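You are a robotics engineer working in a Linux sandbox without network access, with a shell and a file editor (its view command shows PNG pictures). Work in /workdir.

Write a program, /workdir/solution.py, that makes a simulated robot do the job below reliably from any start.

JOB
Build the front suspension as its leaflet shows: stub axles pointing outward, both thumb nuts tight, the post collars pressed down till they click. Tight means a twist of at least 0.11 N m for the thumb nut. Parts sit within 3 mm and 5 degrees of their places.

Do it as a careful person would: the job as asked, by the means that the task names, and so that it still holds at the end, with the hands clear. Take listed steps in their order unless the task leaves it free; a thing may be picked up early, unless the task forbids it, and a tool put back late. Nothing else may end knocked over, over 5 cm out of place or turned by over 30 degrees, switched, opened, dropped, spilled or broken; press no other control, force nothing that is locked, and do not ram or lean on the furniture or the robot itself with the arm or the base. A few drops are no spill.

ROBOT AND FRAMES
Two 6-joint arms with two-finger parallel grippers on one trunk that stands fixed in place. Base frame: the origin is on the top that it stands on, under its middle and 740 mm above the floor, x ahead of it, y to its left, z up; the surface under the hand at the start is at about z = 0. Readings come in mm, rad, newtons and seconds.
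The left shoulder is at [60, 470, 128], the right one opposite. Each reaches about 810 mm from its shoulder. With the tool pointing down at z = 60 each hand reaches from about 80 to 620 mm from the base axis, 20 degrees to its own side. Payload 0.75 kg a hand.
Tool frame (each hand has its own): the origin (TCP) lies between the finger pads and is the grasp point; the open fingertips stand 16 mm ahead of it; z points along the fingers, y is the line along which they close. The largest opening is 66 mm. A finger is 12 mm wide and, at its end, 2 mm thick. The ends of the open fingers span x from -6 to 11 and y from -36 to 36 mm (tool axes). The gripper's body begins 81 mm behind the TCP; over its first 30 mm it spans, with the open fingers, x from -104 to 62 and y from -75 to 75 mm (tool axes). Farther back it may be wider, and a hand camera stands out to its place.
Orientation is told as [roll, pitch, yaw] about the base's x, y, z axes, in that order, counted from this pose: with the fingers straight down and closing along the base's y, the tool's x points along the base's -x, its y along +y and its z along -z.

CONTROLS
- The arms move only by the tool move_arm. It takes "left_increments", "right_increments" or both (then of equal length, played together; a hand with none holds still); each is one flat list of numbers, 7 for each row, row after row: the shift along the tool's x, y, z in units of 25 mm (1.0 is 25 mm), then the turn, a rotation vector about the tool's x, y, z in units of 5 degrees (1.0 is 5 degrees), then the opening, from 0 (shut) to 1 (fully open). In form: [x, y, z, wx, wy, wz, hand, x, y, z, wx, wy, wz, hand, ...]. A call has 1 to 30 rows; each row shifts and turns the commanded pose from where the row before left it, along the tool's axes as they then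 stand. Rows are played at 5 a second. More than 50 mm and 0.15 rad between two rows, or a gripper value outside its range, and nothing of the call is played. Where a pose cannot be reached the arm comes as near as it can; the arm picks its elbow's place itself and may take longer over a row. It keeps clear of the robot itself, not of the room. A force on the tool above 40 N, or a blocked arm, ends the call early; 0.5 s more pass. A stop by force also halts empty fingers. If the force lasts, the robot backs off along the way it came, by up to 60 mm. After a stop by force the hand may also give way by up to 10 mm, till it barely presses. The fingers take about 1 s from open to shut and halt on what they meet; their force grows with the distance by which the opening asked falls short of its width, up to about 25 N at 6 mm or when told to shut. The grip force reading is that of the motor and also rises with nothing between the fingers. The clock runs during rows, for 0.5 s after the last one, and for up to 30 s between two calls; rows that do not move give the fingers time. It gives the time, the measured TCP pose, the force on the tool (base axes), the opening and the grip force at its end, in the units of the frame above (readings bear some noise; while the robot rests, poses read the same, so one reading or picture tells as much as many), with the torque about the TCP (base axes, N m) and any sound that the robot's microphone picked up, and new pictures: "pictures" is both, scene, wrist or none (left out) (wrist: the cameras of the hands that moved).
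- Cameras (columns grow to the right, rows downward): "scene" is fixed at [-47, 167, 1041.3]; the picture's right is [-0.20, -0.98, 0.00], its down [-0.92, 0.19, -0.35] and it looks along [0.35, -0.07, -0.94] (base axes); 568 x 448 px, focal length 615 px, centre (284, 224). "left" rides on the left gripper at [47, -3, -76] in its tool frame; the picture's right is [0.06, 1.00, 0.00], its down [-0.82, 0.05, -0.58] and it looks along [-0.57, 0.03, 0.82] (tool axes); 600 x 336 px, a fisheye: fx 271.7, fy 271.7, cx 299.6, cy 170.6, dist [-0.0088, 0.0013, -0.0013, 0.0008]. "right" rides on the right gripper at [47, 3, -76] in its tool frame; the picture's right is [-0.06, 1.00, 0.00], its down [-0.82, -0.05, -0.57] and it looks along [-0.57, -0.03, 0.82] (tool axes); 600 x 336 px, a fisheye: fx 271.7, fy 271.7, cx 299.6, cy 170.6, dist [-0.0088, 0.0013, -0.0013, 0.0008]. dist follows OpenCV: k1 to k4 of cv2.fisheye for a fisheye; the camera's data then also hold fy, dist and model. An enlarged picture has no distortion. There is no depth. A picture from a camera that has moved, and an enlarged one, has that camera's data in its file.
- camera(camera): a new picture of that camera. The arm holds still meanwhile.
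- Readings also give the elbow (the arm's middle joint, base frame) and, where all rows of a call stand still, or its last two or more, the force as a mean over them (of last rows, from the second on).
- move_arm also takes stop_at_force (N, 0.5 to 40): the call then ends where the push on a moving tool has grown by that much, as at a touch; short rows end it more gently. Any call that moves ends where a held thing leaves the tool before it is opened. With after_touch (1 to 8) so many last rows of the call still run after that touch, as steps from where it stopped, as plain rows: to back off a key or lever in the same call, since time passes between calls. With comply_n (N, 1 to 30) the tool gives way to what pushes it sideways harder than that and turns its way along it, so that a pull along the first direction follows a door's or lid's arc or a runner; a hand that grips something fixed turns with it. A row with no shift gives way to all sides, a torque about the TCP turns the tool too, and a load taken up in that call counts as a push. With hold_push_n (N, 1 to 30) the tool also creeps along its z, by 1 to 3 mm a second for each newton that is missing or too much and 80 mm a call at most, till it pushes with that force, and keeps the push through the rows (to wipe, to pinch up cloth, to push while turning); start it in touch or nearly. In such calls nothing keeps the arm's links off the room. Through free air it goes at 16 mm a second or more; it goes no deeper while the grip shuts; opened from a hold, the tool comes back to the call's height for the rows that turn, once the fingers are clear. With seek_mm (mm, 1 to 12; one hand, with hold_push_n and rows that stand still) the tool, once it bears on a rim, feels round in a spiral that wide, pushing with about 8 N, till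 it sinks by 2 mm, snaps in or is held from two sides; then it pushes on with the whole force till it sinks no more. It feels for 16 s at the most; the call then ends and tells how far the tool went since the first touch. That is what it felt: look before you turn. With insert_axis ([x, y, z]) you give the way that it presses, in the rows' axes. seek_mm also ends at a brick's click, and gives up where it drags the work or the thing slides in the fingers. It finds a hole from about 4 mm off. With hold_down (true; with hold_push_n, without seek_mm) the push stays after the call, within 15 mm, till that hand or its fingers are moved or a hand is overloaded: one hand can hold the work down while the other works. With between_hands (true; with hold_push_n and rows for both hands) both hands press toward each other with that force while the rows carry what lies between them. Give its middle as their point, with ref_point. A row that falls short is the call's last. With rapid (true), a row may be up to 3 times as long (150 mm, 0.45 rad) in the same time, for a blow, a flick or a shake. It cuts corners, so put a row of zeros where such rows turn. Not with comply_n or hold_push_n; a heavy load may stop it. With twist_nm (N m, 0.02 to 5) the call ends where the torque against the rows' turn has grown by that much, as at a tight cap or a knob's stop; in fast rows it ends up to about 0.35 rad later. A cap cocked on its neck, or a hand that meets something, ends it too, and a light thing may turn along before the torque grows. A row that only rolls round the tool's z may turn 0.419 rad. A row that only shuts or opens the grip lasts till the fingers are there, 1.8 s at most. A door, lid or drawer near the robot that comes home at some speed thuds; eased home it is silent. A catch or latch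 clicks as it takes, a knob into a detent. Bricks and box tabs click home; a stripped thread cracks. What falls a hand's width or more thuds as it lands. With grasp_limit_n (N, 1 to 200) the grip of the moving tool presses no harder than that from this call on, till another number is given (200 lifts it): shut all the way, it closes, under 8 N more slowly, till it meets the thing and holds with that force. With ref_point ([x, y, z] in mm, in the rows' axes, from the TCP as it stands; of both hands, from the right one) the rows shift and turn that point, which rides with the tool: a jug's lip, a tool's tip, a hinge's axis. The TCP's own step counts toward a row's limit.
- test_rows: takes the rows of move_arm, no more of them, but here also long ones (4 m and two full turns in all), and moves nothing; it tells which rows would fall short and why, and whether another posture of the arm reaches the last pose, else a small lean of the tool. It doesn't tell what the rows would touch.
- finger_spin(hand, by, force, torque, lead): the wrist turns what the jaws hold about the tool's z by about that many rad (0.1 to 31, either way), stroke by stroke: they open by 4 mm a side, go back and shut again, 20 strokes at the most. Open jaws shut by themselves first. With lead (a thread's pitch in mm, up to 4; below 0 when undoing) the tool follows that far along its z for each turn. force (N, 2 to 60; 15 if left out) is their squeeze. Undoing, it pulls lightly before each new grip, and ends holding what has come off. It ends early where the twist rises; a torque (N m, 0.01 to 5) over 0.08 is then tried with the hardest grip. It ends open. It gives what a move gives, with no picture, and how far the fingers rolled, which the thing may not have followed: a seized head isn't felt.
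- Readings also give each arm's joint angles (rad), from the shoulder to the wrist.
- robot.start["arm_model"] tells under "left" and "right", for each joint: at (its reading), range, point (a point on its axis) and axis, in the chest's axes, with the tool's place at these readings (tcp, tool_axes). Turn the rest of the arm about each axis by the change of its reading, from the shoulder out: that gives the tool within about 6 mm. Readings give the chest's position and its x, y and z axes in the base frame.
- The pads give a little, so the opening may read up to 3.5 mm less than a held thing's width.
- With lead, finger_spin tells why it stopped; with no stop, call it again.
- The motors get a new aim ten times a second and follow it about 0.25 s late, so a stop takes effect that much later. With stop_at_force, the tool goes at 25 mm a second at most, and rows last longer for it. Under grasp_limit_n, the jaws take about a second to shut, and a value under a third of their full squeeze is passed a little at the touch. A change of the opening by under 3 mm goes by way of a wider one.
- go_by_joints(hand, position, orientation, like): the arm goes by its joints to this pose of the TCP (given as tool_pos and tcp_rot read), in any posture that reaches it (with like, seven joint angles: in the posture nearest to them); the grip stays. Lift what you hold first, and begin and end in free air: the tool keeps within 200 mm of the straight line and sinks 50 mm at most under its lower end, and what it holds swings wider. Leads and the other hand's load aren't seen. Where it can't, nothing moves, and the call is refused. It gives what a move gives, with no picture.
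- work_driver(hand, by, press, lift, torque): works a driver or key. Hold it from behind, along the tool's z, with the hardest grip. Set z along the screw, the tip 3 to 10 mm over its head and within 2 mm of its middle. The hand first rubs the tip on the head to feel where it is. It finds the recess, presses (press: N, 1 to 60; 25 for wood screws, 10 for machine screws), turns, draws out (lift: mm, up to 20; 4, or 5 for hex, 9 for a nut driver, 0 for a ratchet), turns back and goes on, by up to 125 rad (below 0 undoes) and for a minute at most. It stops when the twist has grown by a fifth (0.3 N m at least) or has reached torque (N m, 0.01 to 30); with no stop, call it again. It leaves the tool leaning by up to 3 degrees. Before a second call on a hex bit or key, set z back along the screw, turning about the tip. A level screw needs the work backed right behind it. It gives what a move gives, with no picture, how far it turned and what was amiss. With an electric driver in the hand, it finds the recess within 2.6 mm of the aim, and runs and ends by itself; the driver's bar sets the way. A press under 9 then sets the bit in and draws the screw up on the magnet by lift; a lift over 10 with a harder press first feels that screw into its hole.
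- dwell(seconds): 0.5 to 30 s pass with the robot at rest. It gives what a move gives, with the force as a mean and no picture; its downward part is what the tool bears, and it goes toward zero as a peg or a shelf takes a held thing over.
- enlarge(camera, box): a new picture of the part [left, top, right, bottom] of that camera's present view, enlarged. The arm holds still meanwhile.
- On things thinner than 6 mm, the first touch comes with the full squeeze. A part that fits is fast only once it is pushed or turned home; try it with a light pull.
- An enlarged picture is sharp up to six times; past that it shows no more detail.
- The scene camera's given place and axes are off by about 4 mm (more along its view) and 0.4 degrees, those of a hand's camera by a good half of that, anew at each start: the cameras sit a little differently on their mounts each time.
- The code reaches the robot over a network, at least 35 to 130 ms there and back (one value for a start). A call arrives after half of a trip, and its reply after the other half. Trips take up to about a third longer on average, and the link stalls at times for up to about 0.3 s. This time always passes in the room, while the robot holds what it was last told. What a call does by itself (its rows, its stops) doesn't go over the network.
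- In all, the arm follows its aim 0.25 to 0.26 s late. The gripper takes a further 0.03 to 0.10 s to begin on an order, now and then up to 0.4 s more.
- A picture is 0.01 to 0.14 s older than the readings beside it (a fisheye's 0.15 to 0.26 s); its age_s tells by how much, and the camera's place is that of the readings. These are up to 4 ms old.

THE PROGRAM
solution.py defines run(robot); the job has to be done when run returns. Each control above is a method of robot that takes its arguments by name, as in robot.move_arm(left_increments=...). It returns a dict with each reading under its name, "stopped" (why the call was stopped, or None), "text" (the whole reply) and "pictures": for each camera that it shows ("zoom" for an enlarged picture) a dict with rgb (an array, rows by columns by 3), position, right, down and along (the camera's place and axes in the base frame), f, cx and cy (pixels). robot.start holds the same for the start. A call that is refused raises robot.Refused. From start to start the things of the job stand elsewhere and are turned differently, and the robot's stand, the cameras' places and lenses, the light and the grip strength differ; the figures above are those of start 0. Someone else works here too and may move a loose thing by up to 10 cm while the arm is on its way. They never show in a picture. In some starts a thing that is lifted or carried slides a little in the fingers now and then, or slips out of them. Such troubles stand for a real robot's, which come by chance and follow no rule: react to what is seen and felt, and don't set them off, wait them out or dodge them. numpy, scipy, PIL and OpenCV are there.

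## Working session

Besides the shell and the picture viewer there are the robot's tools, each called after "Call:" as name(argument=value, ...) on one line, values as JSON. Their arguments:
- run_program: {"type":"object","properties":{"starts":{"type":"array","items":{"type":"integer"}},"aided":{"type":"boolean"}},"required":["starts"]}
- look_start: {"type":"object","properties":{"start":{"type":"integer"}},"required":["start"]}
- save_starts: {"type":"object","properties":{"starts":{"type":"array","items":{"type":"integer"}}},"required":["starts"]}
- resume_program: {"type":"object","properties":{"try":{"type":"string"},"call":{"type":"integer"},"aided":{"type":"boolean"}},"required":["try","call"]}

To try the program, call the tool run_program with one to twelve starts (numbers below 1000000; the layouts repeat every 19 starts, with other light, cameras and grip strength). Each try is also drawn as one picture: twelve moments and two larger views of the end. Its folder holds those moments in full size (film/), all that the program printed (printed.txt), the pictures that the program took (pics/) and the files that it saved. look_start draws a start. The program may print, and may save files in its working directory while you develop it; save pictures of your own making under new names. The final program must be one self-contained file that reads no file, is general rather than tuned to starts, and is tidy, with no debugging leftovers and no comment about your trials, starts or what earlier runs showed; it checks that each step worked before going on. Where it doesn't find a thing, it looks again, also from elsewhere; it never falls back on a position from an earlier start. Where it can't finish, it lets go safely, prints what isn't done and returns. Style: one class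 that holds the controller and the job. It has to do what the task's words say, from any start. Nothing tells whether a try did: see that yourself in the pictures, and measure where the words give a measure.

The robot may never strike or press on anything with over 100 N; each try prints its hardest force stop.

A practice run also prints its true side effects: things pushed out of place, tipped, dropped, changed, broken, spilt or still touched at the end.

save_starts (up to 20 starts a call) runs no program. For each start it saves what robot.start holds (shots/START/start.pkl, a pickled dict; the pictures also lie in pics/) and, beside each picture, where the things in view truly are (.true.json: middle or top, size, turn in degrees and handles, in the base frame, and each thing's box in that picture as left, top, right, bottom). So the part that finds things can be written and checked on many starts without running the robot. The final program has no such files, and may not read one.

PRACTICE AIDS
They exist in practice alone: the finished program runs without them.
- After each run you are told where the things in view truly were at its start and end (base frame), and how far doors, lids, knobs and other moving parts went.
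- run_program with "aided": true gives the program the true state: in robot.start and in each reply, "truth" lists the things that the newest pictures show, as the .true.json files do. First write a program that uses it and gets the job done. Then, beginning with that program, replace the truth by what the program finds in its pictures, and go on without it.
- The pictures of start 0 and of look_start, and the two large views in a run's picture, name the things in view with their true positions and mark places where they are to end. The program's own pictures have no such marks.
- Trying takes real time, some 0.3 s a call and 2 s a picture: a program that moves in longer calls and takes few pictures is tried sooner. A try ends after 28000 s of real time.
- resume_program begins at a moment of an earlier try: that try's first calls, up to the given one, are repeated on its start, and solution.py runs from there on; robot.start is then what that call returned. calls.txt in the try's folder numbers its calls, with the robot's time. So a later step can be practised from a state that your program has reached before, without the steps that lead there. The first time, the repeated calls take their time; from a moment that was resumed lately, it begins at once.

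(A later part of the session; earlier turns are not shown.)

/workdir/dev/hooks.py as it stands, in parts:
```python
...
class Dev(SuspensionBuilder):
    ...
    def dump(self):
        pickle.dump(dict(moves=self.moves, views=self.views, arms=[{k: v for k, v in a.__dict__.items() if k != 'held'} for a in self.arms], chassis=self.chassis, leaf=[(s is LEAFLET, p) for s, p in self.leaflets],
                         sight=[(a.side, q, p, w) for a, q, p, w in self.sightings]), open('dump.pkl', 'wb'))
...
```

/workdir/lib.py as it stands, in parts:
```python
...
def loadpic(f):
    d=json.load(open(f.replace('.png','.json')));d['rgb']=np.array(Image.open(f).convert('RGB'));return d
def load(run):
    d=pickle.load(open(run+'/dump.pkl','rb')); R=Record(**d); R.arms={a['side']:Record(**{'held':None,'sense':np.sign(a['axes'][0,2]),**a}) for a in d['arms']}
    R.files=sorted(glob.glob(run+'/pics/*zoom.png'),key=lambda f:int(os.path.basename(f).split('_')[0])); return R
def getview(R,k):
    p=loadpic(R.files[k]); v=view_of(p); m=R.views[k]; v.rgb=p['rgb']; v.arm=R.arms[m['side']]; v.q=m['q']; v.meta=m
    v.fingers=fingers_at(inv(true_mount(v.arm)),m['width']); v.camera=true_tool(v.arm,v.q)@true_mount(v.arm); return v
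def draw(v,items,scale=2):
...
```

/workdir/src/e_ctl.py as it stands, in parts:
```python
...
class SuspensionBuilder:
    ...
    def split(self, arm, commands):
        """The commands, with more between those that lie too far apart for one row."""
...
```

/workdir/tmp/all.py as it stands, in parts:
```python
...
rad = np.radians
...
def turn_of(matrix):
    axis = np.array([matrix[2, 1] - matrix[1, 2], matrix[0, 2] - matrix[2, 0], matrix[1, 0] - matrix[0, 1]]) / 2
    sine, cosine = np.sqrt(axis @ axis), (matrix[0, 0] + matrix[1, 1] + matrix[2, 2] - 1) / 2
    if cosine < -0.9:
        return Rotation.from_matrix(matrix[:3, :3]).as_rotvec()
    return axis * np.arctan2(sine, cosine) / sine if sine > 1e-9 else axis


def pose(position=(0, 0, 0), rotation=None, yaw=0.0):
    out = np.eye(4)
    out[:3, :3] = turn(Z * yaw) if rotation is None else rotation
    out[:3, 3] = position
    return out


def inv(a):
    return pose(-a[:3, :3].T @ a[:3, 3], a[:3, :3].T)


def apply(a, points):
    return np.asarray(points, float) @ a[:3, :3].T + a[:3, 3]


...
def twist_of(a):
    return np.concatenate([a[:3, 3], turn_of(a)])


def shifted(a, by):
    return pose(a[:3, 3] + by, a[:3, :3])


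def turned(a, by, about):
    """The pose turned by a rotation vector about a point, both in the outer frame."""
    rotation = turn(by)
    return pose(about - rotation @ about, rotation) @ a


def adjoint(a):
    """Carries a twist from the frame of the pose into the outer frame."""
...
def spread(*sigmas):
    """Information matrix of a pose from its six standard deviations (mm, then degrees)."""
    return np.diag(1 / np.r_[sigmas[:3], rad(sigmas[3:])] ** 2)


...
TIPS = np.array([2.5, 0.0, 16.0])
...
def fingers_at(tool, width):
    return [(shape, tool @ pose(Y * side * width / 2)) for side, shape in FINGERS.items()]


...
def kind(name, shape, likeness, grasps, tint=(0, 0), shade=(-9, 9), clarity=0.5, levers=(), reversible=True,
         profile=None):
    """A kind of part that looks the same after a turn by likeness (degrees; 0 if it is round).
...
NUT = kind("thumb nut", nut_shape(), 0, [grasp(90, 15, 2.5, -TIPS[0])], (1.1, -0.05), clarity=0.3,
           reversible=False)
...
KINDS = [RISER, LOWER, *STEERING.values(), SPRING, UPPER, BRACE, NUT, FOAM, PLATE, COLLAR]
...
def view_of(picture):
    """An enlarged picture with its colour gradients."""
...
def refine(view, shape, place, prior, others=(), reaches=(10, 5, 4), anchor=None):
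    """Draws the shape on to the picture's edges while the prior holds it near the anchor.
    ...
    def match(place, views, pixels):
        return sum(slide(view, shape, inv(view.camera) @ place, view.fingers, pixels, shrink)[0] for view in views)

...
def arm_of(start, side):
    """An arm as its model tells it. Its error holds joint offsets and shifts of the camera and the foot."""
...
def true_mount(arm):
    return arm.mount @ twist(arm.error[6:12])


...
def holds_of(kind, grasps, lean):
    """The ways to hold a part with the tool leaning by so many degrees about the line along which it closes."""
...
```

View /workdir/tmp/s146.png

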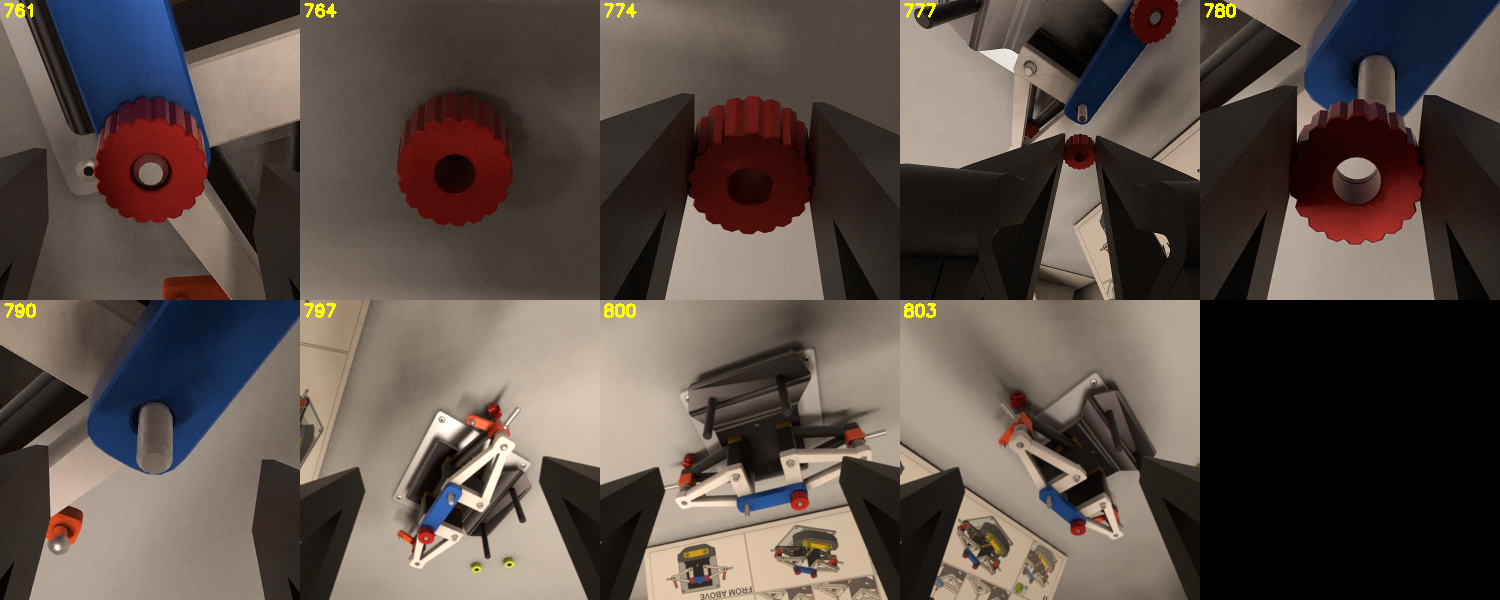

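```bash
cd /workdir && export OMP_NUM_THREADS=1 && cat runs/02[5-9]_*/log.txt runs/03*/log.txt | grep LOST | sed "s/.*LookupError(//; s/) \[.*//" | sort | uniq -c | sort -rn; grep -H -B9 "LOST.*not on its pins" runs/02[7-9]_*/log.txt runs/03*/log.txt | cut -c6-210 | head -120; cat src/c_view.py | sed -n 1,175p
```

```text
     16 'the fingers have not closed on the cross brace'
     12 'the upper wishbone is not where it was'
      6 'the riser block is not where it was'
      6 'the lower wishbone was dropped'
      6 'the lower wishbone is not where it was'
      6 'the kingpin spring was dropped'
      5 'the upper wishbone was dropped'
      4 'the thumb nut is not where it was'
      4 'the riser block was dropped'
      4 'the left steering block was dropped'
      3 'the right steering block was dropped'
      3 'the fingers have not closed on the thumb nut'
      3 'the cross brace was dropped'
      2 'the left steering block is not where it was')
      2 'the kingpin spring is not where it was'
      2 'the foam bumper is not where it was'
      2 'the fingers have not closed on the kingpin spring'
      2 'the cross brace slipped out of the hand'
      1 'the upper wishbone slipped out of the hand'
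      1 'the thumb nut was dropped'
      1 'the thumb nut is not on its screw'
      1 'the riser block slipped out of the hand'
      1 'the right steering block is not where it was'
      1 'the left steering block is not where it was'
      1 'the foam bumper was dropped'
      1 'the fingers have not closed on the riser block'
      1 'the bumper plate is not where it was'
# ---------------------------------------------------------------- finding shapes in pictures

def view_of(picture):
    """An enlarged picture with its colour gradients."""
    smooth = cv2.GaussianBlur(picture["rgb"].astype(np.float32), (0, 0), 0.8)
    level = np.sqrt((cv2.blur(smooth.mean(2), (5, 5)) + 25) / 125)[..., None]
    dx = cv2.Sobel(smooth, cv2.CV_32F, 1, 0, scale=1 / 8) / level
    dy = cv2.Sobel(smooth, cv2.CV_32F, 0, 1, scale=1 / 8) / level
    return Record(smooth=smooth, dx=dx, dy=dy, grain=max(0.35, float(np.median(np.sqrt((dx ** 2).mean(2))))),
                  f=picture["f"], centre=np.array([picture["cx"], picture["cy"]]) - 0.5,
                  size=np.array(smooth.shape[1::-1]), maps={})


def project(view, points):
    return view.f * points[..., :2] / np.maximum(points[..., 2:], 1e-3) + view.centre


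def rays(view, pixels):
    pixels = np.asarray(pixels, float)
    return np.concatenate([(pixels - view.centre) / view.f, np.ones(pixels.shape[:-1] + (1,))], -1)


def visible(view, points, others=(), margin=3):
    """Which of the points (camera frame) lie in the picture with none of the other shapes before them."""
    pixels = project(view, points)
    keep = ((pixels > margin) & (pixels < view.size - 1 - margin)).all(-1) & (points[:, 2] > 10)
    for shape, place in others:
        index = np.flatnonzero(keep)
        keep[index[hidden_by(shape, place, points[index])]] = False
    return keep


def trace(view, shape, place, others=(), margin=3):
    """The visible edge samples: indices, pixels, normals in the picture, weights."""
    seen, contour = edges_of(shape, inv(place)[:3, 3])
    points = apply(place, shape.point[seen])
    keep = visible(view, points, others, margin)
    seen, contour, points = seen[keep], contour[keep], points[keep]
    pixels = project(view, points)
    step = project(view, points + 0.1 * shape.tangent[seen] @ place[:3, :3].T) - pixels
    length = np.minimum(1, norm(step, axis=1) * points[:, 2] / view.f * 12)
    return seen, pixels, unit(step)[:, ::-1] * [1, -1], shape.weight[seen] * length * np.where(contour, 1, 0.7)


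def peaks(view, pixels, normals, reach):
    """Offsets and strengths of the clearest edges that cross each normal."""
    steps = np.arange(-reach - 1, reach + 2)
    along = normals[:, ::-1] * [1, -1]
    gx = gy = 0
    for side in (-1.5, 0, 1.5):
        grid = ((pixels + side * along)[:, None] + steps[:, None] * normals[:, None]).astype(np.float32)
        gx = gx + cv2.remap(view.dx, grid, None, cv2.INTER_LINEAR) / 3
        gy = gy + cv2.remap(view.dy, grid, None, cv2.INTER_LINEAR) / 3
    nx, ny = normals.astype(np.float32).T[..., None, None]
    across, askew = (np.sqrt(np.einsum("ijk,ijk->ij", g, g) / 3) for g in (gx * nx + gy * ny, gx * ny - gy * nx))
    before, here, after = across[:, :-2], across[:, 1:-1], across[:, 2:]
    floor = cv2.morphologyEx(across, cv2.MORPH_OPEN, np.ones((1, 11)))
    strength = np.where((here >= before) & (here > after), here - (1.2 * askew + floor)[:, 1:-1], 0).clip(0)
    offset = steps[1:-1] + 0.5 * (before - after) / np.minimum(before - 2 * here + after, -1e-6)
    best = np.argsort(-strength, 1)[:, :5]
    strength = np.take_along_axis(strength, best, 1) ** 2
    return np.take_along_axis(offset, best, 1), strength / (strength + (2.5 * view.grain) ** 2)


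def slopes(view, shape, place, seen, normals):
    """How far each sample moves along its normal for a twist of the shape in its own frame."""
    points = apply(place, shape.point[seen])
    rate = np.c_[normals, -(normals * points[:, :2]).sum(1) / points[:, 2]] * view.f / points[:, 2:]
    rate = rate @ place[:3, :3]
    return np.c_[rate, np.cross(shape.point[seen], rate)]


def refine(view, shape, place, prior, others=(), reaches=(10, 5, 4), anchor=None):
    """Draws the shape on to the picture's edges while the prior holds it near the anchor.

    Gives its place in the camera's frame, the information on it, the share of its edges found and their amount.
    """
    anchor = place if anchor is None else anchor
    for reach in reaches:
        seen, pixels, normals, weight = trace(view, shape, place, others)
        if len(seen) < 12:
            return Record(place=anchor, information=prior, quality=0.0, count=0.0)
        offset, strength = peaks(view, pixels, normals, reach)
        slope = slopes(view, shape, place, seen, normals)
        away, step = twist_of(inv(anchor) @ place), np.zeros(6)
        for sigma in np.geomspace(reach / 2.2, max(0.8, reach / 5), 6):
            miss = offset - (slope @ step)[:, None]
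            belief = strength * np.exp(-0.5 * (miss / sigma) ** 2)
            total = belief.sum(1)
            trust = weight * total / (total + 0.25) / (2.5 * sigma) ** 2
            information = prior + slope.T @ (slope * trust[:, None])
            pull = slope.T @ (trust * (belief * miss).sum(1) / (total + 1e-9))
            step += np.linalg.solve(information, pull - prior @ (away + step))
        place = place @ twist(step)
    return Record(place=place, information=information, quality=float(weight @ belief.max(1) / weight.sum()),
                  count=weight.sum())


def sharp_edges(view):
    """How clearly each pixel lies on a sharp edge (0 to 1), and twice the direction of that edge's normal."""
    if "sharp" not in view.maps:
        xx, yy, xy = (cv2.GaussianBlur((a * b).mean(2), (0, 0), 1.0)
                      for a, b in ((view.dx, view.dx), (view.dy, view.dy), (view.dx, view.dy)))
        strength = np.sqrt(np.sqrt((xx - yy) ** 2 + 4 * xy ** 2))
        strength = cv2.morphologyEx(strength, cv2.MORPH_TOPHAT, np.ones((9, 9))) ** 2
        view.maps["sharp"] = strength / (strength + (2.5 * view.grain) ** 2), np.arctan2(2 * xy, xx - yy)
    return view.maps["sharp"]


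def edge_maps(view, shrink, pad):
    """Coarse maps of how near a sharp edge of each of twelve directions is."""
    if (shrink, pad) not in view.maps:
        strength, direction = sharp_edges(view)
        maps = []
        for k in range(12):
            layer = strength * np.exp(6 * (np.cos(direction - k * np.pi / 6) - 1)).astype(np.float32)
            layer = cv2.dilate(layer, np.ones((shrink, shrink)), anchor=(0, 0))[::shrink, ::shrink]
            maps.append(np.pad(cv2.GaussianBlur(layer, (0, 0), 0.7), pad, constant_values=0.15))
        view.maps[shrink, pad] = np.array(maps)
    return view.maps[shrink, pad]


def slide(view, shape, place, others=(), reach=40, shrink=3):
    """Shifts the shape across the line of sight to where its edges match best; gives the score and the place."""
    _, pixels, normals, weight = trace(view, shape, place, others, margin=-reach // 2)
    if len(pixels) < 12:
        return 0.0, place
    total = np.cumsum(weight)
    pick = np.searchsorted(total, (np.arange(160) + 0.5) / 160 * total[-1])
    span = int(np.ceil(reach / shrink))
    pad = 32 * (span // 16 + 1) + 2
    layer = np.round(np.arctan2(normals[pick, 1], normals[pick, 0]) * 12 / np.pi).astype(int) % 12
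    column, row = (np.floor((pixels[pick] + 0.5) / shrink).astype(int) + pad - span).T
    windows = np.lib.stride_tricks.sliding_window_view(edge_maps(view, shrink, pad), (2 * span + 1,) * 2, (1, 2))
    score = windows[layer, row, column].mean(0)
    down, right = np.unravel_index(score.argmax(), score.shape)
    shift = np.array([right - span, down - span, 0]) * shrink / view.f * apply(place, shape.middle)[2]
    return float(score.max()), shifted(place, shift)


def grounded(camera, place, height=0.0):
    """The place (camera frame) moved along the line of sight till it is at this height."""
    eye, spot = camera[:3, 3], apply(camera, place[:3, 3])
    return shifted(place, place[:3, 3] * (height - spot[2]) / (spot[2] - eye[2]))


def coarseness(pixels):
    """The step of a coarse search about so many pixels wide, and the reaches with which to refine what it finds."""
    shrink = int(np.clip(np.round(pixels), 2, 8))
    return shrink, [size for size in (24, 16, 10, 7) if size < 3.3 * shrink] + [5, 4]


def hunt(view, camera, shape, guesses, prior, reach, tries=2):
    """The best fit of a shape that stands near one of the guesses (base frame); reach is in mm."""
    back = inv(camera)
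    scale = view.f / apply(back, guesses[0][:3, 3])[2]
    shrink, reaches = coarseness(scale * shape.radius / 25)
    found = sorted((slide(view, shape, back @ guess, view.fingers, int(reach * scale), shrink) for guess in guesses),
                   key=lambda item: -item[0])
    return max((refine(view, shape, grounded(camera, place, guesses[0][2, 3]), prior, view.fingers, reaches)
                for _, place in found[:tries]), key=lambda fit: fit.quality)


def table_points(view, camera, height):
    """Where the rays of every third pixel come down to this height (camera frame)."""
    lines = rays(view, np.stack(np.meshgrid(*(np.arange(1, size, 3) for size in view.size)), -1))
    return lines * ((height - camera[2, 3]) / np.minimum(lines @ camera[2, :3], -0.1))[..., None]


def uncovered(view, camera, others):
    """Which of every third pixel show the table, well off the other shapes."""
    table = table_points(view, camera, -2)
    shown = visible(view, table.reshape(-1, 3), others, 0).reshape(table.shape[:2])
    return cv2.erode(shown.astype(np.uint8), np.ones((5, 5)))
```

```bash
cd /workdir && export OMP_NUM_THREADS=1 && cat > /tmp/t9.py <<'E'
import sys; sys.path.insert(0,'/workdir')
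from lib import *
START=pickle.load(open('shots/0/start.pkl','rb'))
arm=arm_of(START,'left'); back=inv(arm.mount)
hold=next(holds_of(NUT,NUT.grasps,0)); grip=inv(hold.tool)
tiles=[]
def sg(view,grip,sig=2.5,tilts=(0,)):
    to_tool = adjoint(pose(-TIPS) @ grip)
    prior = to_tool.T @ spread(1.5, 0.4, 0.8, 1.0, sig, 1.0) @ to_tool
    fits = [refine(view, NUT.shape, back @ turned(shifted(grip, (x, 0, z)),Y*rad(t),apply(grip,Z*7)), prior, view.fingers, (20, 12, 7, 5, 4))
            for t in tilts for x, z in product((0, -4, 4), (0, 3, 6))]
    fit = max(fits, key=lambda fit: fit.quality * (1.25 if fit is fits[0] else 1))
    return fit
g=grip
for n in (774,777,780):
    p=loadpic('runs/037_start146/pics/%d_zoom.png'%n); v=view_of(p); v.rgb=p['rgb']; v.fingers=fingers_at(back,14.8)
    print(n,p['along'],p['position'])
    a=sg(v,g); b=sg(v,grip,8,(0,-15,15,-30,30))
    for f in (a,b):
        G=inv(back)@f.place; print('   q %.2f'%f.quality,'mid',apply(G,Z*7),'bottom',G[:3,3],'tilt',np.degrees(turn_of(G@inv(grip))))
    if n!=777: g=inv(back)@a.place
    tiles.append(cv2.resize(draw(v,[(NUT.shape,a.place,v.fingers),(NUT.shape,b.place,v.fingers)],2),(760,760)))
cv2.imwrite('tmp/n146.png',np.hstack([tiles[0],tiles[2]])[...,::-1])
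E
python /tmp/t9.py
```

```text
774 [0.701, 0.0725, -0.7094] [233.7, 250.2, 120.2]
   q 0.20 mid [-0.14 -0.68 14.85] bottom [-0.04 -0.65 21.85] tilt [-0.25  0.82  0.13]
   q 0.29 mid [ 0.4  -0.87 13.55] bottom [ 1.79 -0.83 20.41] tilt [-0.28 11.45  0.2 ]
777 [0.3691, -0.6102, -0.701] [357.0, 28.8, 185.9]
   q 0.52 mid [-0.68 -0.85 15.62] bottom [ 0.2  -0.79 22.56] tilt [-0.43  7.22  0.2 ]
   q 0.48 mid [ 0.29 -0.77 13.78] bottom [ 1.78 -0.71 20.62] tilt [-0.47 12.27  0.18]
780 [0.3687, -0.6167, -0.6955] [350.1, 38.1, 181.3]
   q 0.19 mid [-2.43 -0.76 16.87] bottom [-2.47 -0.81 23.87] tilt [ 0.38 -0.4   0.16]
   q 0.35 mid [-1.03 -0.85 14.4 ] bottom [-2.36 -0.81 21.28] tilt [ -0.29 -10.97   0.16]
```

View /workdir/tmp/n146.png

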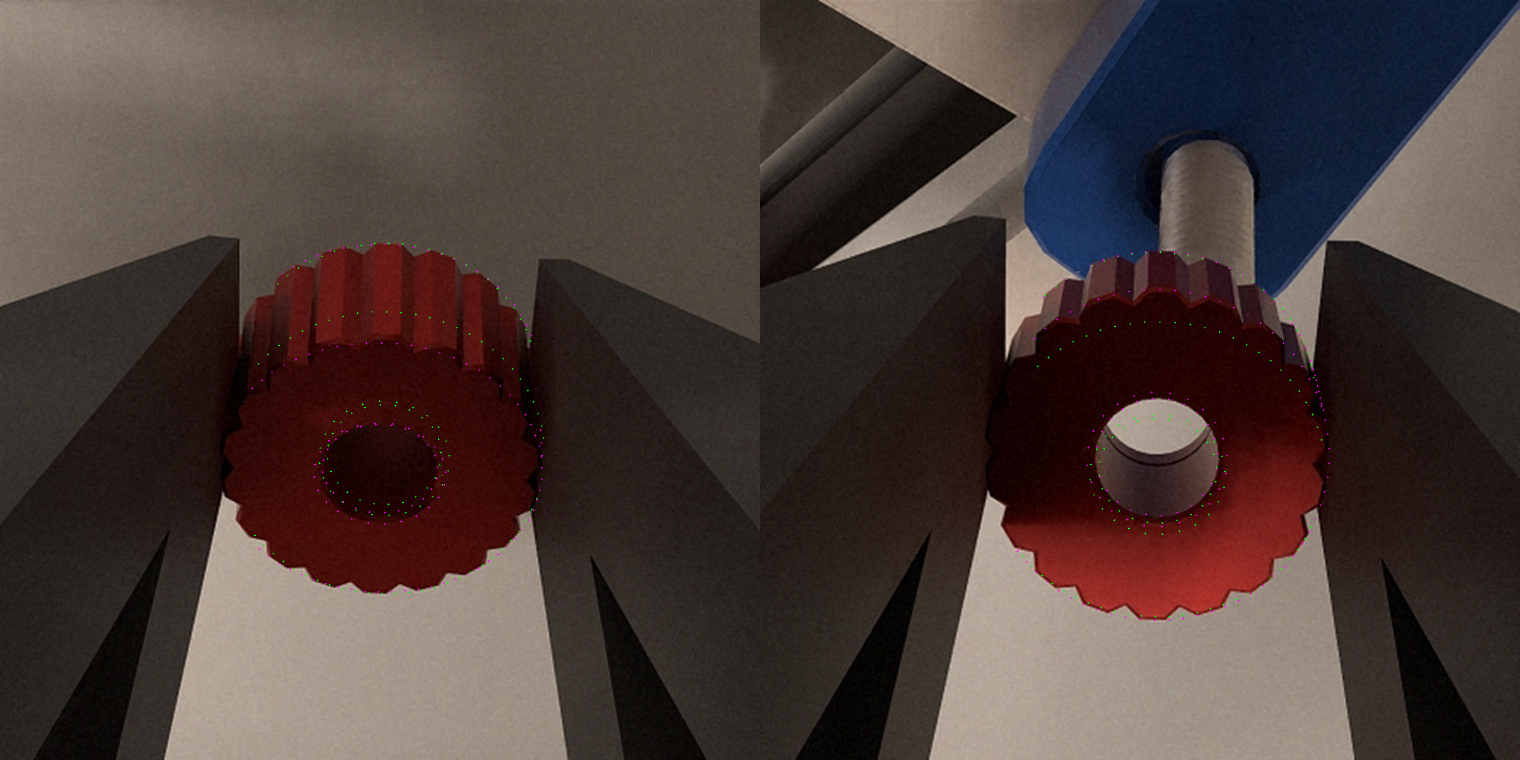

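```bash
cd /workdir && export OMP_NUM_THREADS=1 && cat > /tmp/g1.py <<'E'
import sys; sys.path.insert(0,'/workdir')
from lib import *
import re,collections
rows=[]
for run in sorted(glob.glob('runs/029_*')+glob.glob('runs/033_*')+glob.glob('runs/036_*')):
    if not os.path.exists(run+'/dump.pkl'): continue
    for l in open(run+'/log.txt'):
        m=re.match(r"\s*\d+ +\d+ c\d+ v(\d+) grip (.*?) (\d\.\d+) ([\d.]+) \[(.*?)\]",l)
        if m: rows.append((run,int(m[1]),m[2],float(m[3]),np.array(m[5].split(),float)))
pickle.dump(rows,open('/tmp/grips.pkl','wb'))
by=collections.defaultdict(list)
for r in rows: by[r[2]].append(r)
for k,L in by.items():
    q=np.array([r[3] for r in L]); print('%-22s'%k,len(L),np.percentile(q,[0,2,5,10,50,90]).round(2),'clarity',next(x.clarity for x in KINDS if x.name==k),'slid',sum(abs(r[4][[0,2]]).max()>2 for r in L),'tilt>4',sum(abs(r[4][4])>4 for r in L))
E
python /tmp/g1.py; cat > /tmp/g2.py <<'E'
import sys; sys.path.insert(0,'/workdir')
from lib import *
import time
rows=pickle.load(open('/tmp/grips.pkl','rb')); K={k.name:k for k in KINDS}
med={k:np.median([r[3] for r in rows if r[2]==k]) for k in K}
rng=np.random.default_rng(0)
sel=[r for r in rows if r[3]<0.72*med[r[2]] or abs(r[4][4])>4.5 or rng.random()<0.05][int(sys.argv[1])::2]
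cache={}
for run,n,name,q,tw in sel:
    if run not in cache: cache={run:load(run)}
    R=cache[run]; v=getview(R,n); kind=K[name]; grip=v.meta['grip']; back=inv(true_mount(v.arm))
    to_tool = adjoint(pose(-TIPS) @ grip)
    def fits(sig,starts):
        prior = to_tool.T @ spread(1.5, 0.4, 0.8, 1.0, sig, 1.0) @ to_tool
        return [refine(v, kind.shape, back @ turned(shifted(grip, (x, 0, z)),Y*rad(t),TIPS-Z*3), prior, v.fingers, (20, 12, 7, 5, 4)) for x,z,t in starts]
    t0=time.time()
    A=fits(2.5,product((0,-4,4),(0,3,6),[0])); a=max(A,key=lambda f:f.quality*(1.25 if f is A[0] else 1)); t1=time.time()
    Bf=fits(5,product((0,-3,3),(0,3),(-24,-12,12,24))); b=max(Bf,key=lambda f:f.quality)
    d=lambda f:(to_tool@twist_of(inv(back@grip)@f.place)*[1,1,1,57,57,57])[[0,2,4]]
    print('%s %3d %-21s med %.2f old %.2f %s new %.2f %s ratio %.2f  %.1f %.1f'%(run[5:],n,name,med[name],a.quality,d(a),b.quality,d(b),b.quality/max(a.quality,.01),t1-t0,time.time()-t1),flush=True)
E
timeout 280 python /tmp/g2.py 0 > /tmp/ga.txt & timeout 280 python /tmp/g2.py 1 > /tmp/gb.txt; wait; cat /tmp/ga.txt /tmp/gb.txt | wc -l; cat /tmp/ga.txt /tmp/gb.txt | awk '{for(i=1;i<=NF;i++) if($i=="ratio") print $(i+1), $0}' | sort -rn | cut -c6-170 | head -50
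```

```text
riser block            159 [0.19 0.5  0.54 0.56 0.65 0.7 ] clarity 0.5 slid 2 tilt>4 2
lower wishbone         199 [0.39 0.41 0.43 0.45 0.52 0.6 ] clarity 0.45 slid 6 tilt>4 0
left steering block    97 [0.35 0.38 0.39 0.41 0.47 0.52] clarity 0.38 slid 2 tilt>4 0
right steering block   96 [0.39 0.41 0.43 0.43 0.48 0.52] clarity 0.38 slid 2 tilt>4 0
kingpin spring         174 [0.25 0.28 0.31 0.35 0.43 0.51] clarity 0.33 slid 3 tilt>4 3
upper wishbone         193 [0.34 0.42 0.47 0.49 0.56 0.62] clarity 0.45 slid 3 tilt>4 1
cross brace            99 [0.5  0.53 0.53 0.56 0.67 0.72] clarity 0.5 slid 0 tilt>4 0
thumb nut              154 [0.21 0.26 0.27 0.28 0.32 0.35] clarity 0.3 slid 0 tilt>4 0
foam bumper            72 [0.55 0.57 0.58 0.59 0.63 0.66] clarity 0.45 slid 1 tilt>4 0
bumper plate           95 [0.19 0.53 0.54 0.55 0.61 0.66] clarity 0.5 slid 2 tilt>4 1
post collar            135 [0.46 0.48 0.52 0.54 0.64 0.72] clarity 0.5 slid 0 tilt>4 0
98
036_start133 122 bumper plate          med 0.61 old 0.19 [-2.1   3.53  5.  ] new 0.72 [ 1.34  1.23 29.43] ratio 3.71  0.2 0.7
029_start59  23 riser block           med 0.65 old 0.19 [4.99 3.87 5.37] new 0.66 [ 1.16  1.32 25.96] ratio 3.48  0.2 0.5
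029_start59  21 riser block           med 0.65 old 0.23 [ 1.   -0.62 -0.39] new 0.62 [ 0.98  0.4  14.28] ratio 2.64  0.2 0.6
029_start65  94 upper wishbone        med 0.56 old 0.34 [1.62 0.69 8.26] new 0.61 [ 2.05  4.66 14.78] ratio 1.81  0.3 0.8
033_start106  70 kingpin spring        med 0.43 old 0.25 [-0.3   0.64 -0.08] new 0.37 [ -0.28  -0.57 -10.05] ratio 1.49  0.1 0.3
036_start128  27 kingpin spring        med 0.43 old 0.26 [-0.54  0.21 -2.73] new 0.35 [ -0.83  -1.08 -25.15] ratio 1.38  0.1 0.3
036_start128  28 kingpin spring        med 0.43 old 0.30 [-0.04  0.63  0.82] new 0.40 [-0.95  2.74  7.43] ratio 1.34  0.1 0.3
029_start66  53 kingpin spring        med 0.43 old 0.36 [-0.11  0.58 -1.12] new 0.46 [ -0.8   -1.65 -24.07] ratio 1.28  0.1 0.3
033_start109  25 kingpin spring        med 0.43 old 0.28 [-0.65  0.4  -3.19] new 0.35 [ -1.59   2.46 -15.17] ratio 1.23  0.1 0.3
033_start115  60 kingpin spring        med 0.43 old 0.36 [ 0.09 -0.25 -0.5 ] new 0.43 [ -1.52  -0.44 -24.65] ratio 1.21  0.1 0.3
033_start109  64 kingpin spring        med 0.43 old 0.29 [-0.38  0.51 -1.92] new 0.35 [ -0.72   0.83 -11.73] ratio 1.21  0.1 0.3
036_start137  71 kingpin spring        med 0.43 old 0.27 [ 0.04 -0.09 -0.38] new 0.31 [-1.46  3.05  9.48] ratio 1.15  0.1 0.3
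036_start137  69 kingpin spring        med 0.43 old 0.30 [ 0.01  0.09 -2.59] new 0.34 [ -0.99   2.91 -11.03] ratio 1.15  0.1 0.3
033_start114  68 kingpin spring        med 0.43 old 0.29 [-0.2   0.12  0.12] new 0.33 [ -2.56   1.42 -27.32] ratio 1.14  0.1 0.3
036_start134  92 thumb nut             med 0.32 old 0.21 [ 0.2  -0.46  0.11] new 0.24 [ 0.12 -0.39 -0.4 ] ratio 1.13  0.2 0.4
029_start59  72 kingpin spring        med 0.43 old 0.41 [0.06 0.02 0.25] new 0.45 [ -1.11   2.26 -11.64] ratio 1.11  0.1 0.3
036_start133  42 lower wishbone        med 0.52 old 0.46 [0.43 3.23 0.42] new 0.51 [0.06 3.83 0.07] ratio 1.10  0.4 1.0
033_start109 102 thumb nut             med 0.32 old 0.30 [ 0.37 -0.47  3.17] new 0.32 [ 0.38 -0.25  4.6 ] ratio 1.09  0.2 0.4
033_start109  44 lower wishbone        med 0.52 old 0.45 [-0.31  0.53 -0.07] new 0.49 [-0.6   0.78  0.94] ratio 1.08  0.4 1.0
033_start107  35 lower wishbone        med 0.52 old 0.40 [-0.49  0.23 -0.22] new 0.43 [-0.57  0.45 -0.13] ratio 1.08  0.4 1.0
033_start115  45 lower wishbone        med 0.52 old 0.51 [ 0.04 -0.07 -0.08] new 0.54 [-0.12  0.22 -0.07] ratio 1.06  0.4 1.0
036_start126  35 lower wishbone        med 0.52 old 0.51 [0.06 0.12 0.19] new 0.54 [-0.17  0.58  0.37] ratio 1.05  0.4 1.0
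033_start114  75 upper wishbone        med 0.56 old 0.40 [ 0.38 -0.22  0.36] new 0.42 [ 0.55 -0.55  0.92] ratio 1.05  0.3 0.8
033_start109  39 lower wishbone        med 0.52 old 0.51 [-0.37  0.11 -0.33] new 0.53 [-0.41  0.19 -0.27] ratio 1.04  0.4 1.0
029_start62 105 foam bumper           med 0.63 old 0.66 [ 0.01 -0.09  0.38] new 0.68 [-0.07  0.12  0.19] ratio 1.04  0.2 0.6
033_start106  82 upper wishbone        med 0.56 old 0.40 [ 0.62 -0.64  0.7 ] new 0.41 [ 0.83 -1.05  1.42] ratio 1.03  0.4 0.8
029_start70  45 lower wishbone        med 0.52 old 0.47 [-0.04  0.15 -0.14] new 0.49 [-0.2   0.45 -0.25] ratio 1.03  0.4 1.0
029_start59  54 right steering block  med 0.48 old 0.47 [ 0.06 -0.59  0.55] new 0.48 [ 0.07 -0.59  0.62] ratio 1.03  0.3 0.9
036_start137  78 kingpin spring        med 0.43 old 0.29 [-0.54  0.59 -1.94] new 0.30 [-1.18  2.79 -7.98] ratio 1.02  0.1 0.3
036_start122  50 lower wishbone        med 0.52 old 0.59 [-0.45  1.56 -0.21] new 0.60 [-0.57  1.83 -0.22] ratio 1.02  0.4 1.0
036_start120 127 foam bumper           med 0.63 old 0.64 [-0.22 -0.01  0.45] new 0.65 [-0.29  0.19  0.31] ratio 1.02  0.2 0.6
029_start59  35 lower wishbone        med 0.52 old 0.50 [-0.17  0.04 -0.34] new 0.51 [-0.18  0.06 -0.32] ratio 1.02  0.4 1.1
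036_start137 124 bumper plate          med 0.61 old 0.58 [ 0.16 -0.01  0.16] new 0.59 [0.15 0.05 0.05] ratio 1.01  0.2 0.6
036_start136  40 lower wishbone        med 0.52 old 0.56 [ 0.38  0.18 -0.28] new 0.56 [ 0.38  0.2  -0.26] ratio 1.01  0.4 1.0
036_start131 108 bumper plate          med 0.61 old 0.61 [0.15 0.25 0.15] new 0.61 [0.13 0.31 0.06] ratio 1.01  0.2 0.7
036_start128  86 upper wishbone        med 0.56 old 0.42 [ 0.3  -0.32 -0.73] new 0.43 [ 0.19 -0.15 -1.27] ratio 1.01  0.3 0.8
036_start122 128 bumper plate          med 0.61 old 0.61 [ 0.02 -0.21  0.31] new 0.61 [ 0.02 -0.13  0.16] ratio 1.01  0.3 0.7
033_start106  90 upper wishbone        med 0.56 old 0.44 [ 0.21 -0.31 -0.5 ] new 0.44 [ 0.26 -0.43 -0.25] ratio 1.01  0.3 0.8
033_start101  58 lower wishbone        med 0.52 old 0.50 [ 0.1  -0.15 -0.51] new 0.51 [ 0.1  -0.12 -0.49] ratio 1.01  0.4 1.0
029_start74  50 right steering block  med 0.48 old 0.43 [ 0.12 -0.54 -0.37] new 0.43 [ 0.12 -0.54 -0.3 ] ratio 1.01  0.3 0.9
029_start73  58 right steering block  med 0.48 old 0.48 [0.03 0.04 0.02] new 0.49 [-0.12  0.42  0.47] ratio 1.01  0.3 1.0
029_start73  45 lower wishbone        med 0.52 old 0.46 [ 0.36  1.41 -0.16] new 0.46 [0.09 2.3  0.03] ratio 1.01  0.4 1.0
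029_start59  37 lower wishbone        med 0.52 old 0.45 [0.06 0.01 0.09] new 0.45 [0.06 0.02 0.13] ratio 1.01  0.4 1.0
036_start137  90 upper wishbone        med 0.56 old 0.57 [ 0.08 -0.2   0.4 ] new 0.57 [ 0.03 -0.11  0.26] ratio 1.00  0.3 0.8
036_start135 136 post collar           med 0.64 old 0.68 [0.01 0.09 0.09] new 0.68 [-0.01  0.1   0.05] ratio 1.00  0.2 0.4
036_start135 127 bumper plate          med 0.61 old 0.69 [-0.03  0.11 -0.15] new 0.69 [-0.02  0.09 -0.12] ratio 1.00  0.2 0.7
036_start135  88 upper wishbone        med 0.56 old 0.54 [ 0.53 -0.67  0.86] new 0.54 [ 0.47 -0.55  0.7 ] ratio 1.00  0.3 0.8
036_start134 122 post collar           med 0.64 old 0.54 [ 0.5  -0.74 -0.35] new 0.54 [ 0.48 -0.72 -0.4 ] ratio 1.00  0.1 0.4
036_start134 119 post collar           med 0.64 old 0.52 [ 0.03 -0.05  0.12] new 0.53 [ 0.02 -0.04  0.07] ratio 1.00  0.2 0.4
036_start133  86 upper wishbone        med 0.56 old 0.58 [0.01 0.   0.05] new 0.58 [-0.07  0.14 -0.23] ratio 1.00  0.3 0.8
```

```bash
cd /workdir && export OMP_NUM_THREADS=1 && cat > /tmp/g3.py <<'E'
import sys; sys.path.insert(0,'/workdir')
from lib import *
L=[('033_start106',69),('033_start106',70),('036_start128',27),('036_start128',28),('029_start66',53),('033_start109',25),('033_start115',60),('029_start59',21),('029_start59',23),('029_start65',94)]
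T=[]
for run,n in L:
    R=load('runs/'+run); v=getview(R,n); t=cv2.resize(v.rgb,(310,310),interpolation=cv2.INTER_AREA); t=(255*(t/255.)**0.7).astype(np.uint8)
    cv2.putText(t,'%s %d'%(run,n),(3,16),0,0.5,(255,255,0),1); T.append(t)
cv2.imwrite('tmp/sp.png',np.vstack([np.hstack(T[:5]),np.hstack(T[5:])])[...,::-1])
E
python /tmp/g3.py; grep -n "v2[0-4] " runs/029_start59/log.txt | cut -c1-170; grep -n "v9[1-6] " runs/029_start65/log.txt | cut -c1-170; grep -n "v\(68\|69\|70\|71\) " runs/033_start106/log.txt | cut -c1-170;  grep -n "v2[5-9] " runs/036_start128/log.txt | cut -c1-170
```

```text
10: 144  33 c70 v20 inspect riser block 0.64 [ 0.3  -0.99 -0.57] [ 0.42 -1.14  0.26 -0.02 -0.02 -0.11]
11: 148  33 c73 v20 grasp 13.20 [ 0.01 -0.34  0.32  0.02 -0.06 -0.02] 26.20
12: 151  34 c76 v21 grip riser block 0.23 247.73 [ 1.   -0.13 -0.62 -0.18 -0.39  0.53] 13.20 0.23 0.24
13: 155  34 c79 v22 chassis 0.84 567.24 [-0.13  0.19  0.15  0.04 -0.01  0.07]
14: 158  34 c82 v23 grip riser block 0.19 241.81 [ 4.99 -0.29  3.87 -0.14  5.37 -0.75] 13.20 0.13 0.19
15: 165  34 c87 v23 engage 0 0 [ 0.09 -0.42  2.17  0.09 -0.41  2.19]
16: 167  34 c88 v23 sink 5 [ 0.08 -0.92 -0.7   0.08 -0.98 -0.57] [1.47, -2.94, 13.16]
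17: 169  34 c91 v24 grip riser block 0.27 236.91 [-4.91  0.28  2.32 -0.33  0.78 -0.97] 13.20 0.15 0.27
18: 171  34 c92 v24 engage 0 0 [-0.27 -0.28  2.52 -0.27 -0.28  2.33]
19: 173  34 c93 v24 sink 5 [ 0.98 -1.17 -2.39  0.98 -1.19 -2.31] [8.23, -8.61, 2.38]
20: 174  34 c94 v24 sink 8 [ 1.14  0.16 -7.41  1.14  0.16 -7.13] [6.52, -6.16, 2.58]
21: 180  34 c95 v24 sink 2 [ 0.45 -0.38  0.88  0.45 -0.42  1.2 ] [0.76, -0.47, 7.61]
146: 790 102 c459 v91 grip upper wishbone 0.61 318.61 [ 0.39  0.1  -0.81 -0.63  0.6  -0.22] 13.30 0.61 0.61
147: 798 102 c462 v92 chassis 0.73 378.84 [ 0.38  0.28  0.16  0.   -0.2  -0.03]
148: 798 103 c462 v92 base 0.53 376.85 [ 0.22  0.08  0.04 -0.1   0.21  0.32]
149: 801 103 c465 v93 grip upper wishbone 0.58 315.76 [ 0.06 -0.03 -0.33 -0.17  0.17  0.07] 13.30 0.58 0.58
150: 808 103 c470 v93 engage 0 0 [ 0.42 -1.68  6.34  0.43 -1.68  6.23  0.41 -1.68  6.68]
151: 810 103 c471 v93 sink 5 [-0.41 -0.4  -3.1  -0.41 -0.39 -3.15 -0.44 -0.39 -2.96] [3.72, -9.49, 7.69]
152: 812 103 c472 v93 sink 8 [-0.35 -0.39 -3.38 -0.35 -0.41 -3.36 -0.32 -0.4  -3.1 ] [-0.96, 1.87, 8.1]
153: 814 103 c475 v94 grip upper wishbone 0.34 297.43 [ 1.62  0.07  0.69  0.81  8.26 -1.06] 13.30 0.34 0.39
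154: 822 103 c480 v94 engage 0 0 [ 0.24  0.03  2.6   0.24  0.19  2.7  -0.05  0.11  2.76]
155: 824 104 c481 v94 sink 5 [ 1.05  0.47 -3.6   1.05  0.55 -3.68  0.91  0.52 -3.82] [0.9, -0.05, 3.36]
156: 827 104 c482 v94 sink 2 [ 2.4  -0.31  5.57  2.4  -0.41  5.39  2.58 -0.36  5.7 ] [4.75, -2.51, 16.9]
157: 828 104 c483 v94 sink 5 [ 2.4  -0.23  5.48  2.41 -0.37  5.28  2.65 -0.3   5.78] [5.5, -3.98, 19.11]
158: 831 104 c484 v94 sink 9 [ 2.05 -0.41  4.67  2.05 -0.55  4.35  2.3  -0.48  5.23] [4.36, -2.06, 20.97]
159: 833 104 c485 v94 sink 14 [ 2.37 -0.32  3.96  2.37 -0.55  3.73  2.77 -0.43  4.89] [-1.65, 9.3, 19.81]
160: 838 105 c490 v95 check upper wishbone 0.53 655.56 [-0.35 -0.2   1.31 -2.25 -0.06 -0.34] [0.52 0.52] 0.28
161: 838 105 c490 v95 SAVED
162: 838 105 c490 v95 plan cross brace [ 209.67 -118.8     0.  ] right 0.00 0.00 None
163: 850 106 c494 v96 inspect cross brace 0.73 [-0.67  0.63 -0.57] [ 0.1  -0.38  0.18  0.01 -0.05 -0.12]
164: 861 106 c502 v96 grasp 15.60 [-0.45 -0.41  0.99  0.25  0.03 -0.15] 23.00
103: 624 106 c341 v68 grip kingpin spring 0.39 99.60 [-0.35  0.12  0.65 -0.02  0.15  0.03] 11.00 0.39 0.28
104: 628 106 c344 v69 chassis 0.63 383.42 [-0.08 -0.12  0.18  0.02  0.07 -0.04]
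105: 628 107 c344 v69 base 0.39 233.92 [-0.06 -0.09  0.02 -0.09 -0.17  0.4 ]
106: 631 107 c347 v70 grip kingpin spring 0.25 99.60 [-0.3   0.22  0.64 -0.1  -0.08 -0.01] 11.00 0.25 0.30
107: 638 107 c352 v70 engage 0 0 [-0.1   0.91  2.08]
108: 640 107 c353 v70 sink 5 [-1.53  0.02 -4.52] [0.1, -0.46, 4.1]
109: 642 107 c354 v70 sink 0 [-1.54 -0.62  1.2 ] [0.71, -0.34, 3.84]
110: 647 107 c359 v71 check kingpin spring 0.32 85.67 [-0.4  -0.32 -1.81  0.3  -0.59 -0.12] [0.14 0.38] 0.15
3: 188  62 c87 v25 surveyed; missing []
4: 188  62 c87 v25 left off [ 1.25 -0.01  0.07 -2.76 -2.17 -0.96] cam [-1.74  1.89 -5.35] [ 0.27 -0.06 -0.02] foot [-0.62 -2.54 -0.73] [ 0.17 -0.22]
5: 188  62 c87 v25 right off [-0.44  0.27 -0.02 -1.03  1.33 -1.29] cam [-3.1   2.06  5.68] [0.26 0.07 0.06] foot [ 0.62  2.54 -1.42] [-0.16 -0.38]
6: 188  62 c87 v25 chassis [420.52  57.12] -0.59
7: 188  62 c87 v25 resid [0.24 0.16 0.33 0.09 0.09 0.06] max 0.69
8: 188  62 c87 v25 SAVED
9: 188  65 c87 v25 clearing
10: 188  65 c87 v25 plan kingpin spring [479.16 -20.02   0.  ] right 1.68 16.00 [ 367.99 -140.  ]
11: 199  65 c90 v26 inspect kingpin spring 0.40 [ 0.02 -0.01  0.06] [-0.63 -0.61  0.04 -0.1  -0.11 -3.8 ]
12: 214  65 c101 v26 grasp 10.90 [ 0.26  0.13  2.14  0.1  -0.11  0.04] 23.80
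13: 217  66 c104 v27 grip kingpin spring 0.26 96.53 [-0.54  0.05  0.21  0.07 -2.73  0.01] 10.90 0.26 0.30
14: 222  66 c107 v28 grip kingpin spring 0.30 97.37 [-0.04 -0.11  0.63  0.54  0.82 -0.16] 10.90 0.30 0.35
15: 224  66 c108 v28 put [ 371.22 -138.83   -0.61]
16: 228  69 c111 v28 plan riser block [312.42 133.47   0.  ] left 0.00 0.00 None
17: 239  69 c115 v29 inspect riser block 0.53 [ 0.28 -0.95 -0.62] [ 0.61  0.85  0.19 -0.    0.1  -0.  ]
18: 248  69 c121 v29 grasp 13.40 [ 0.89  0.09  0.47  0.09  0.15 -0.39] 23.90
```

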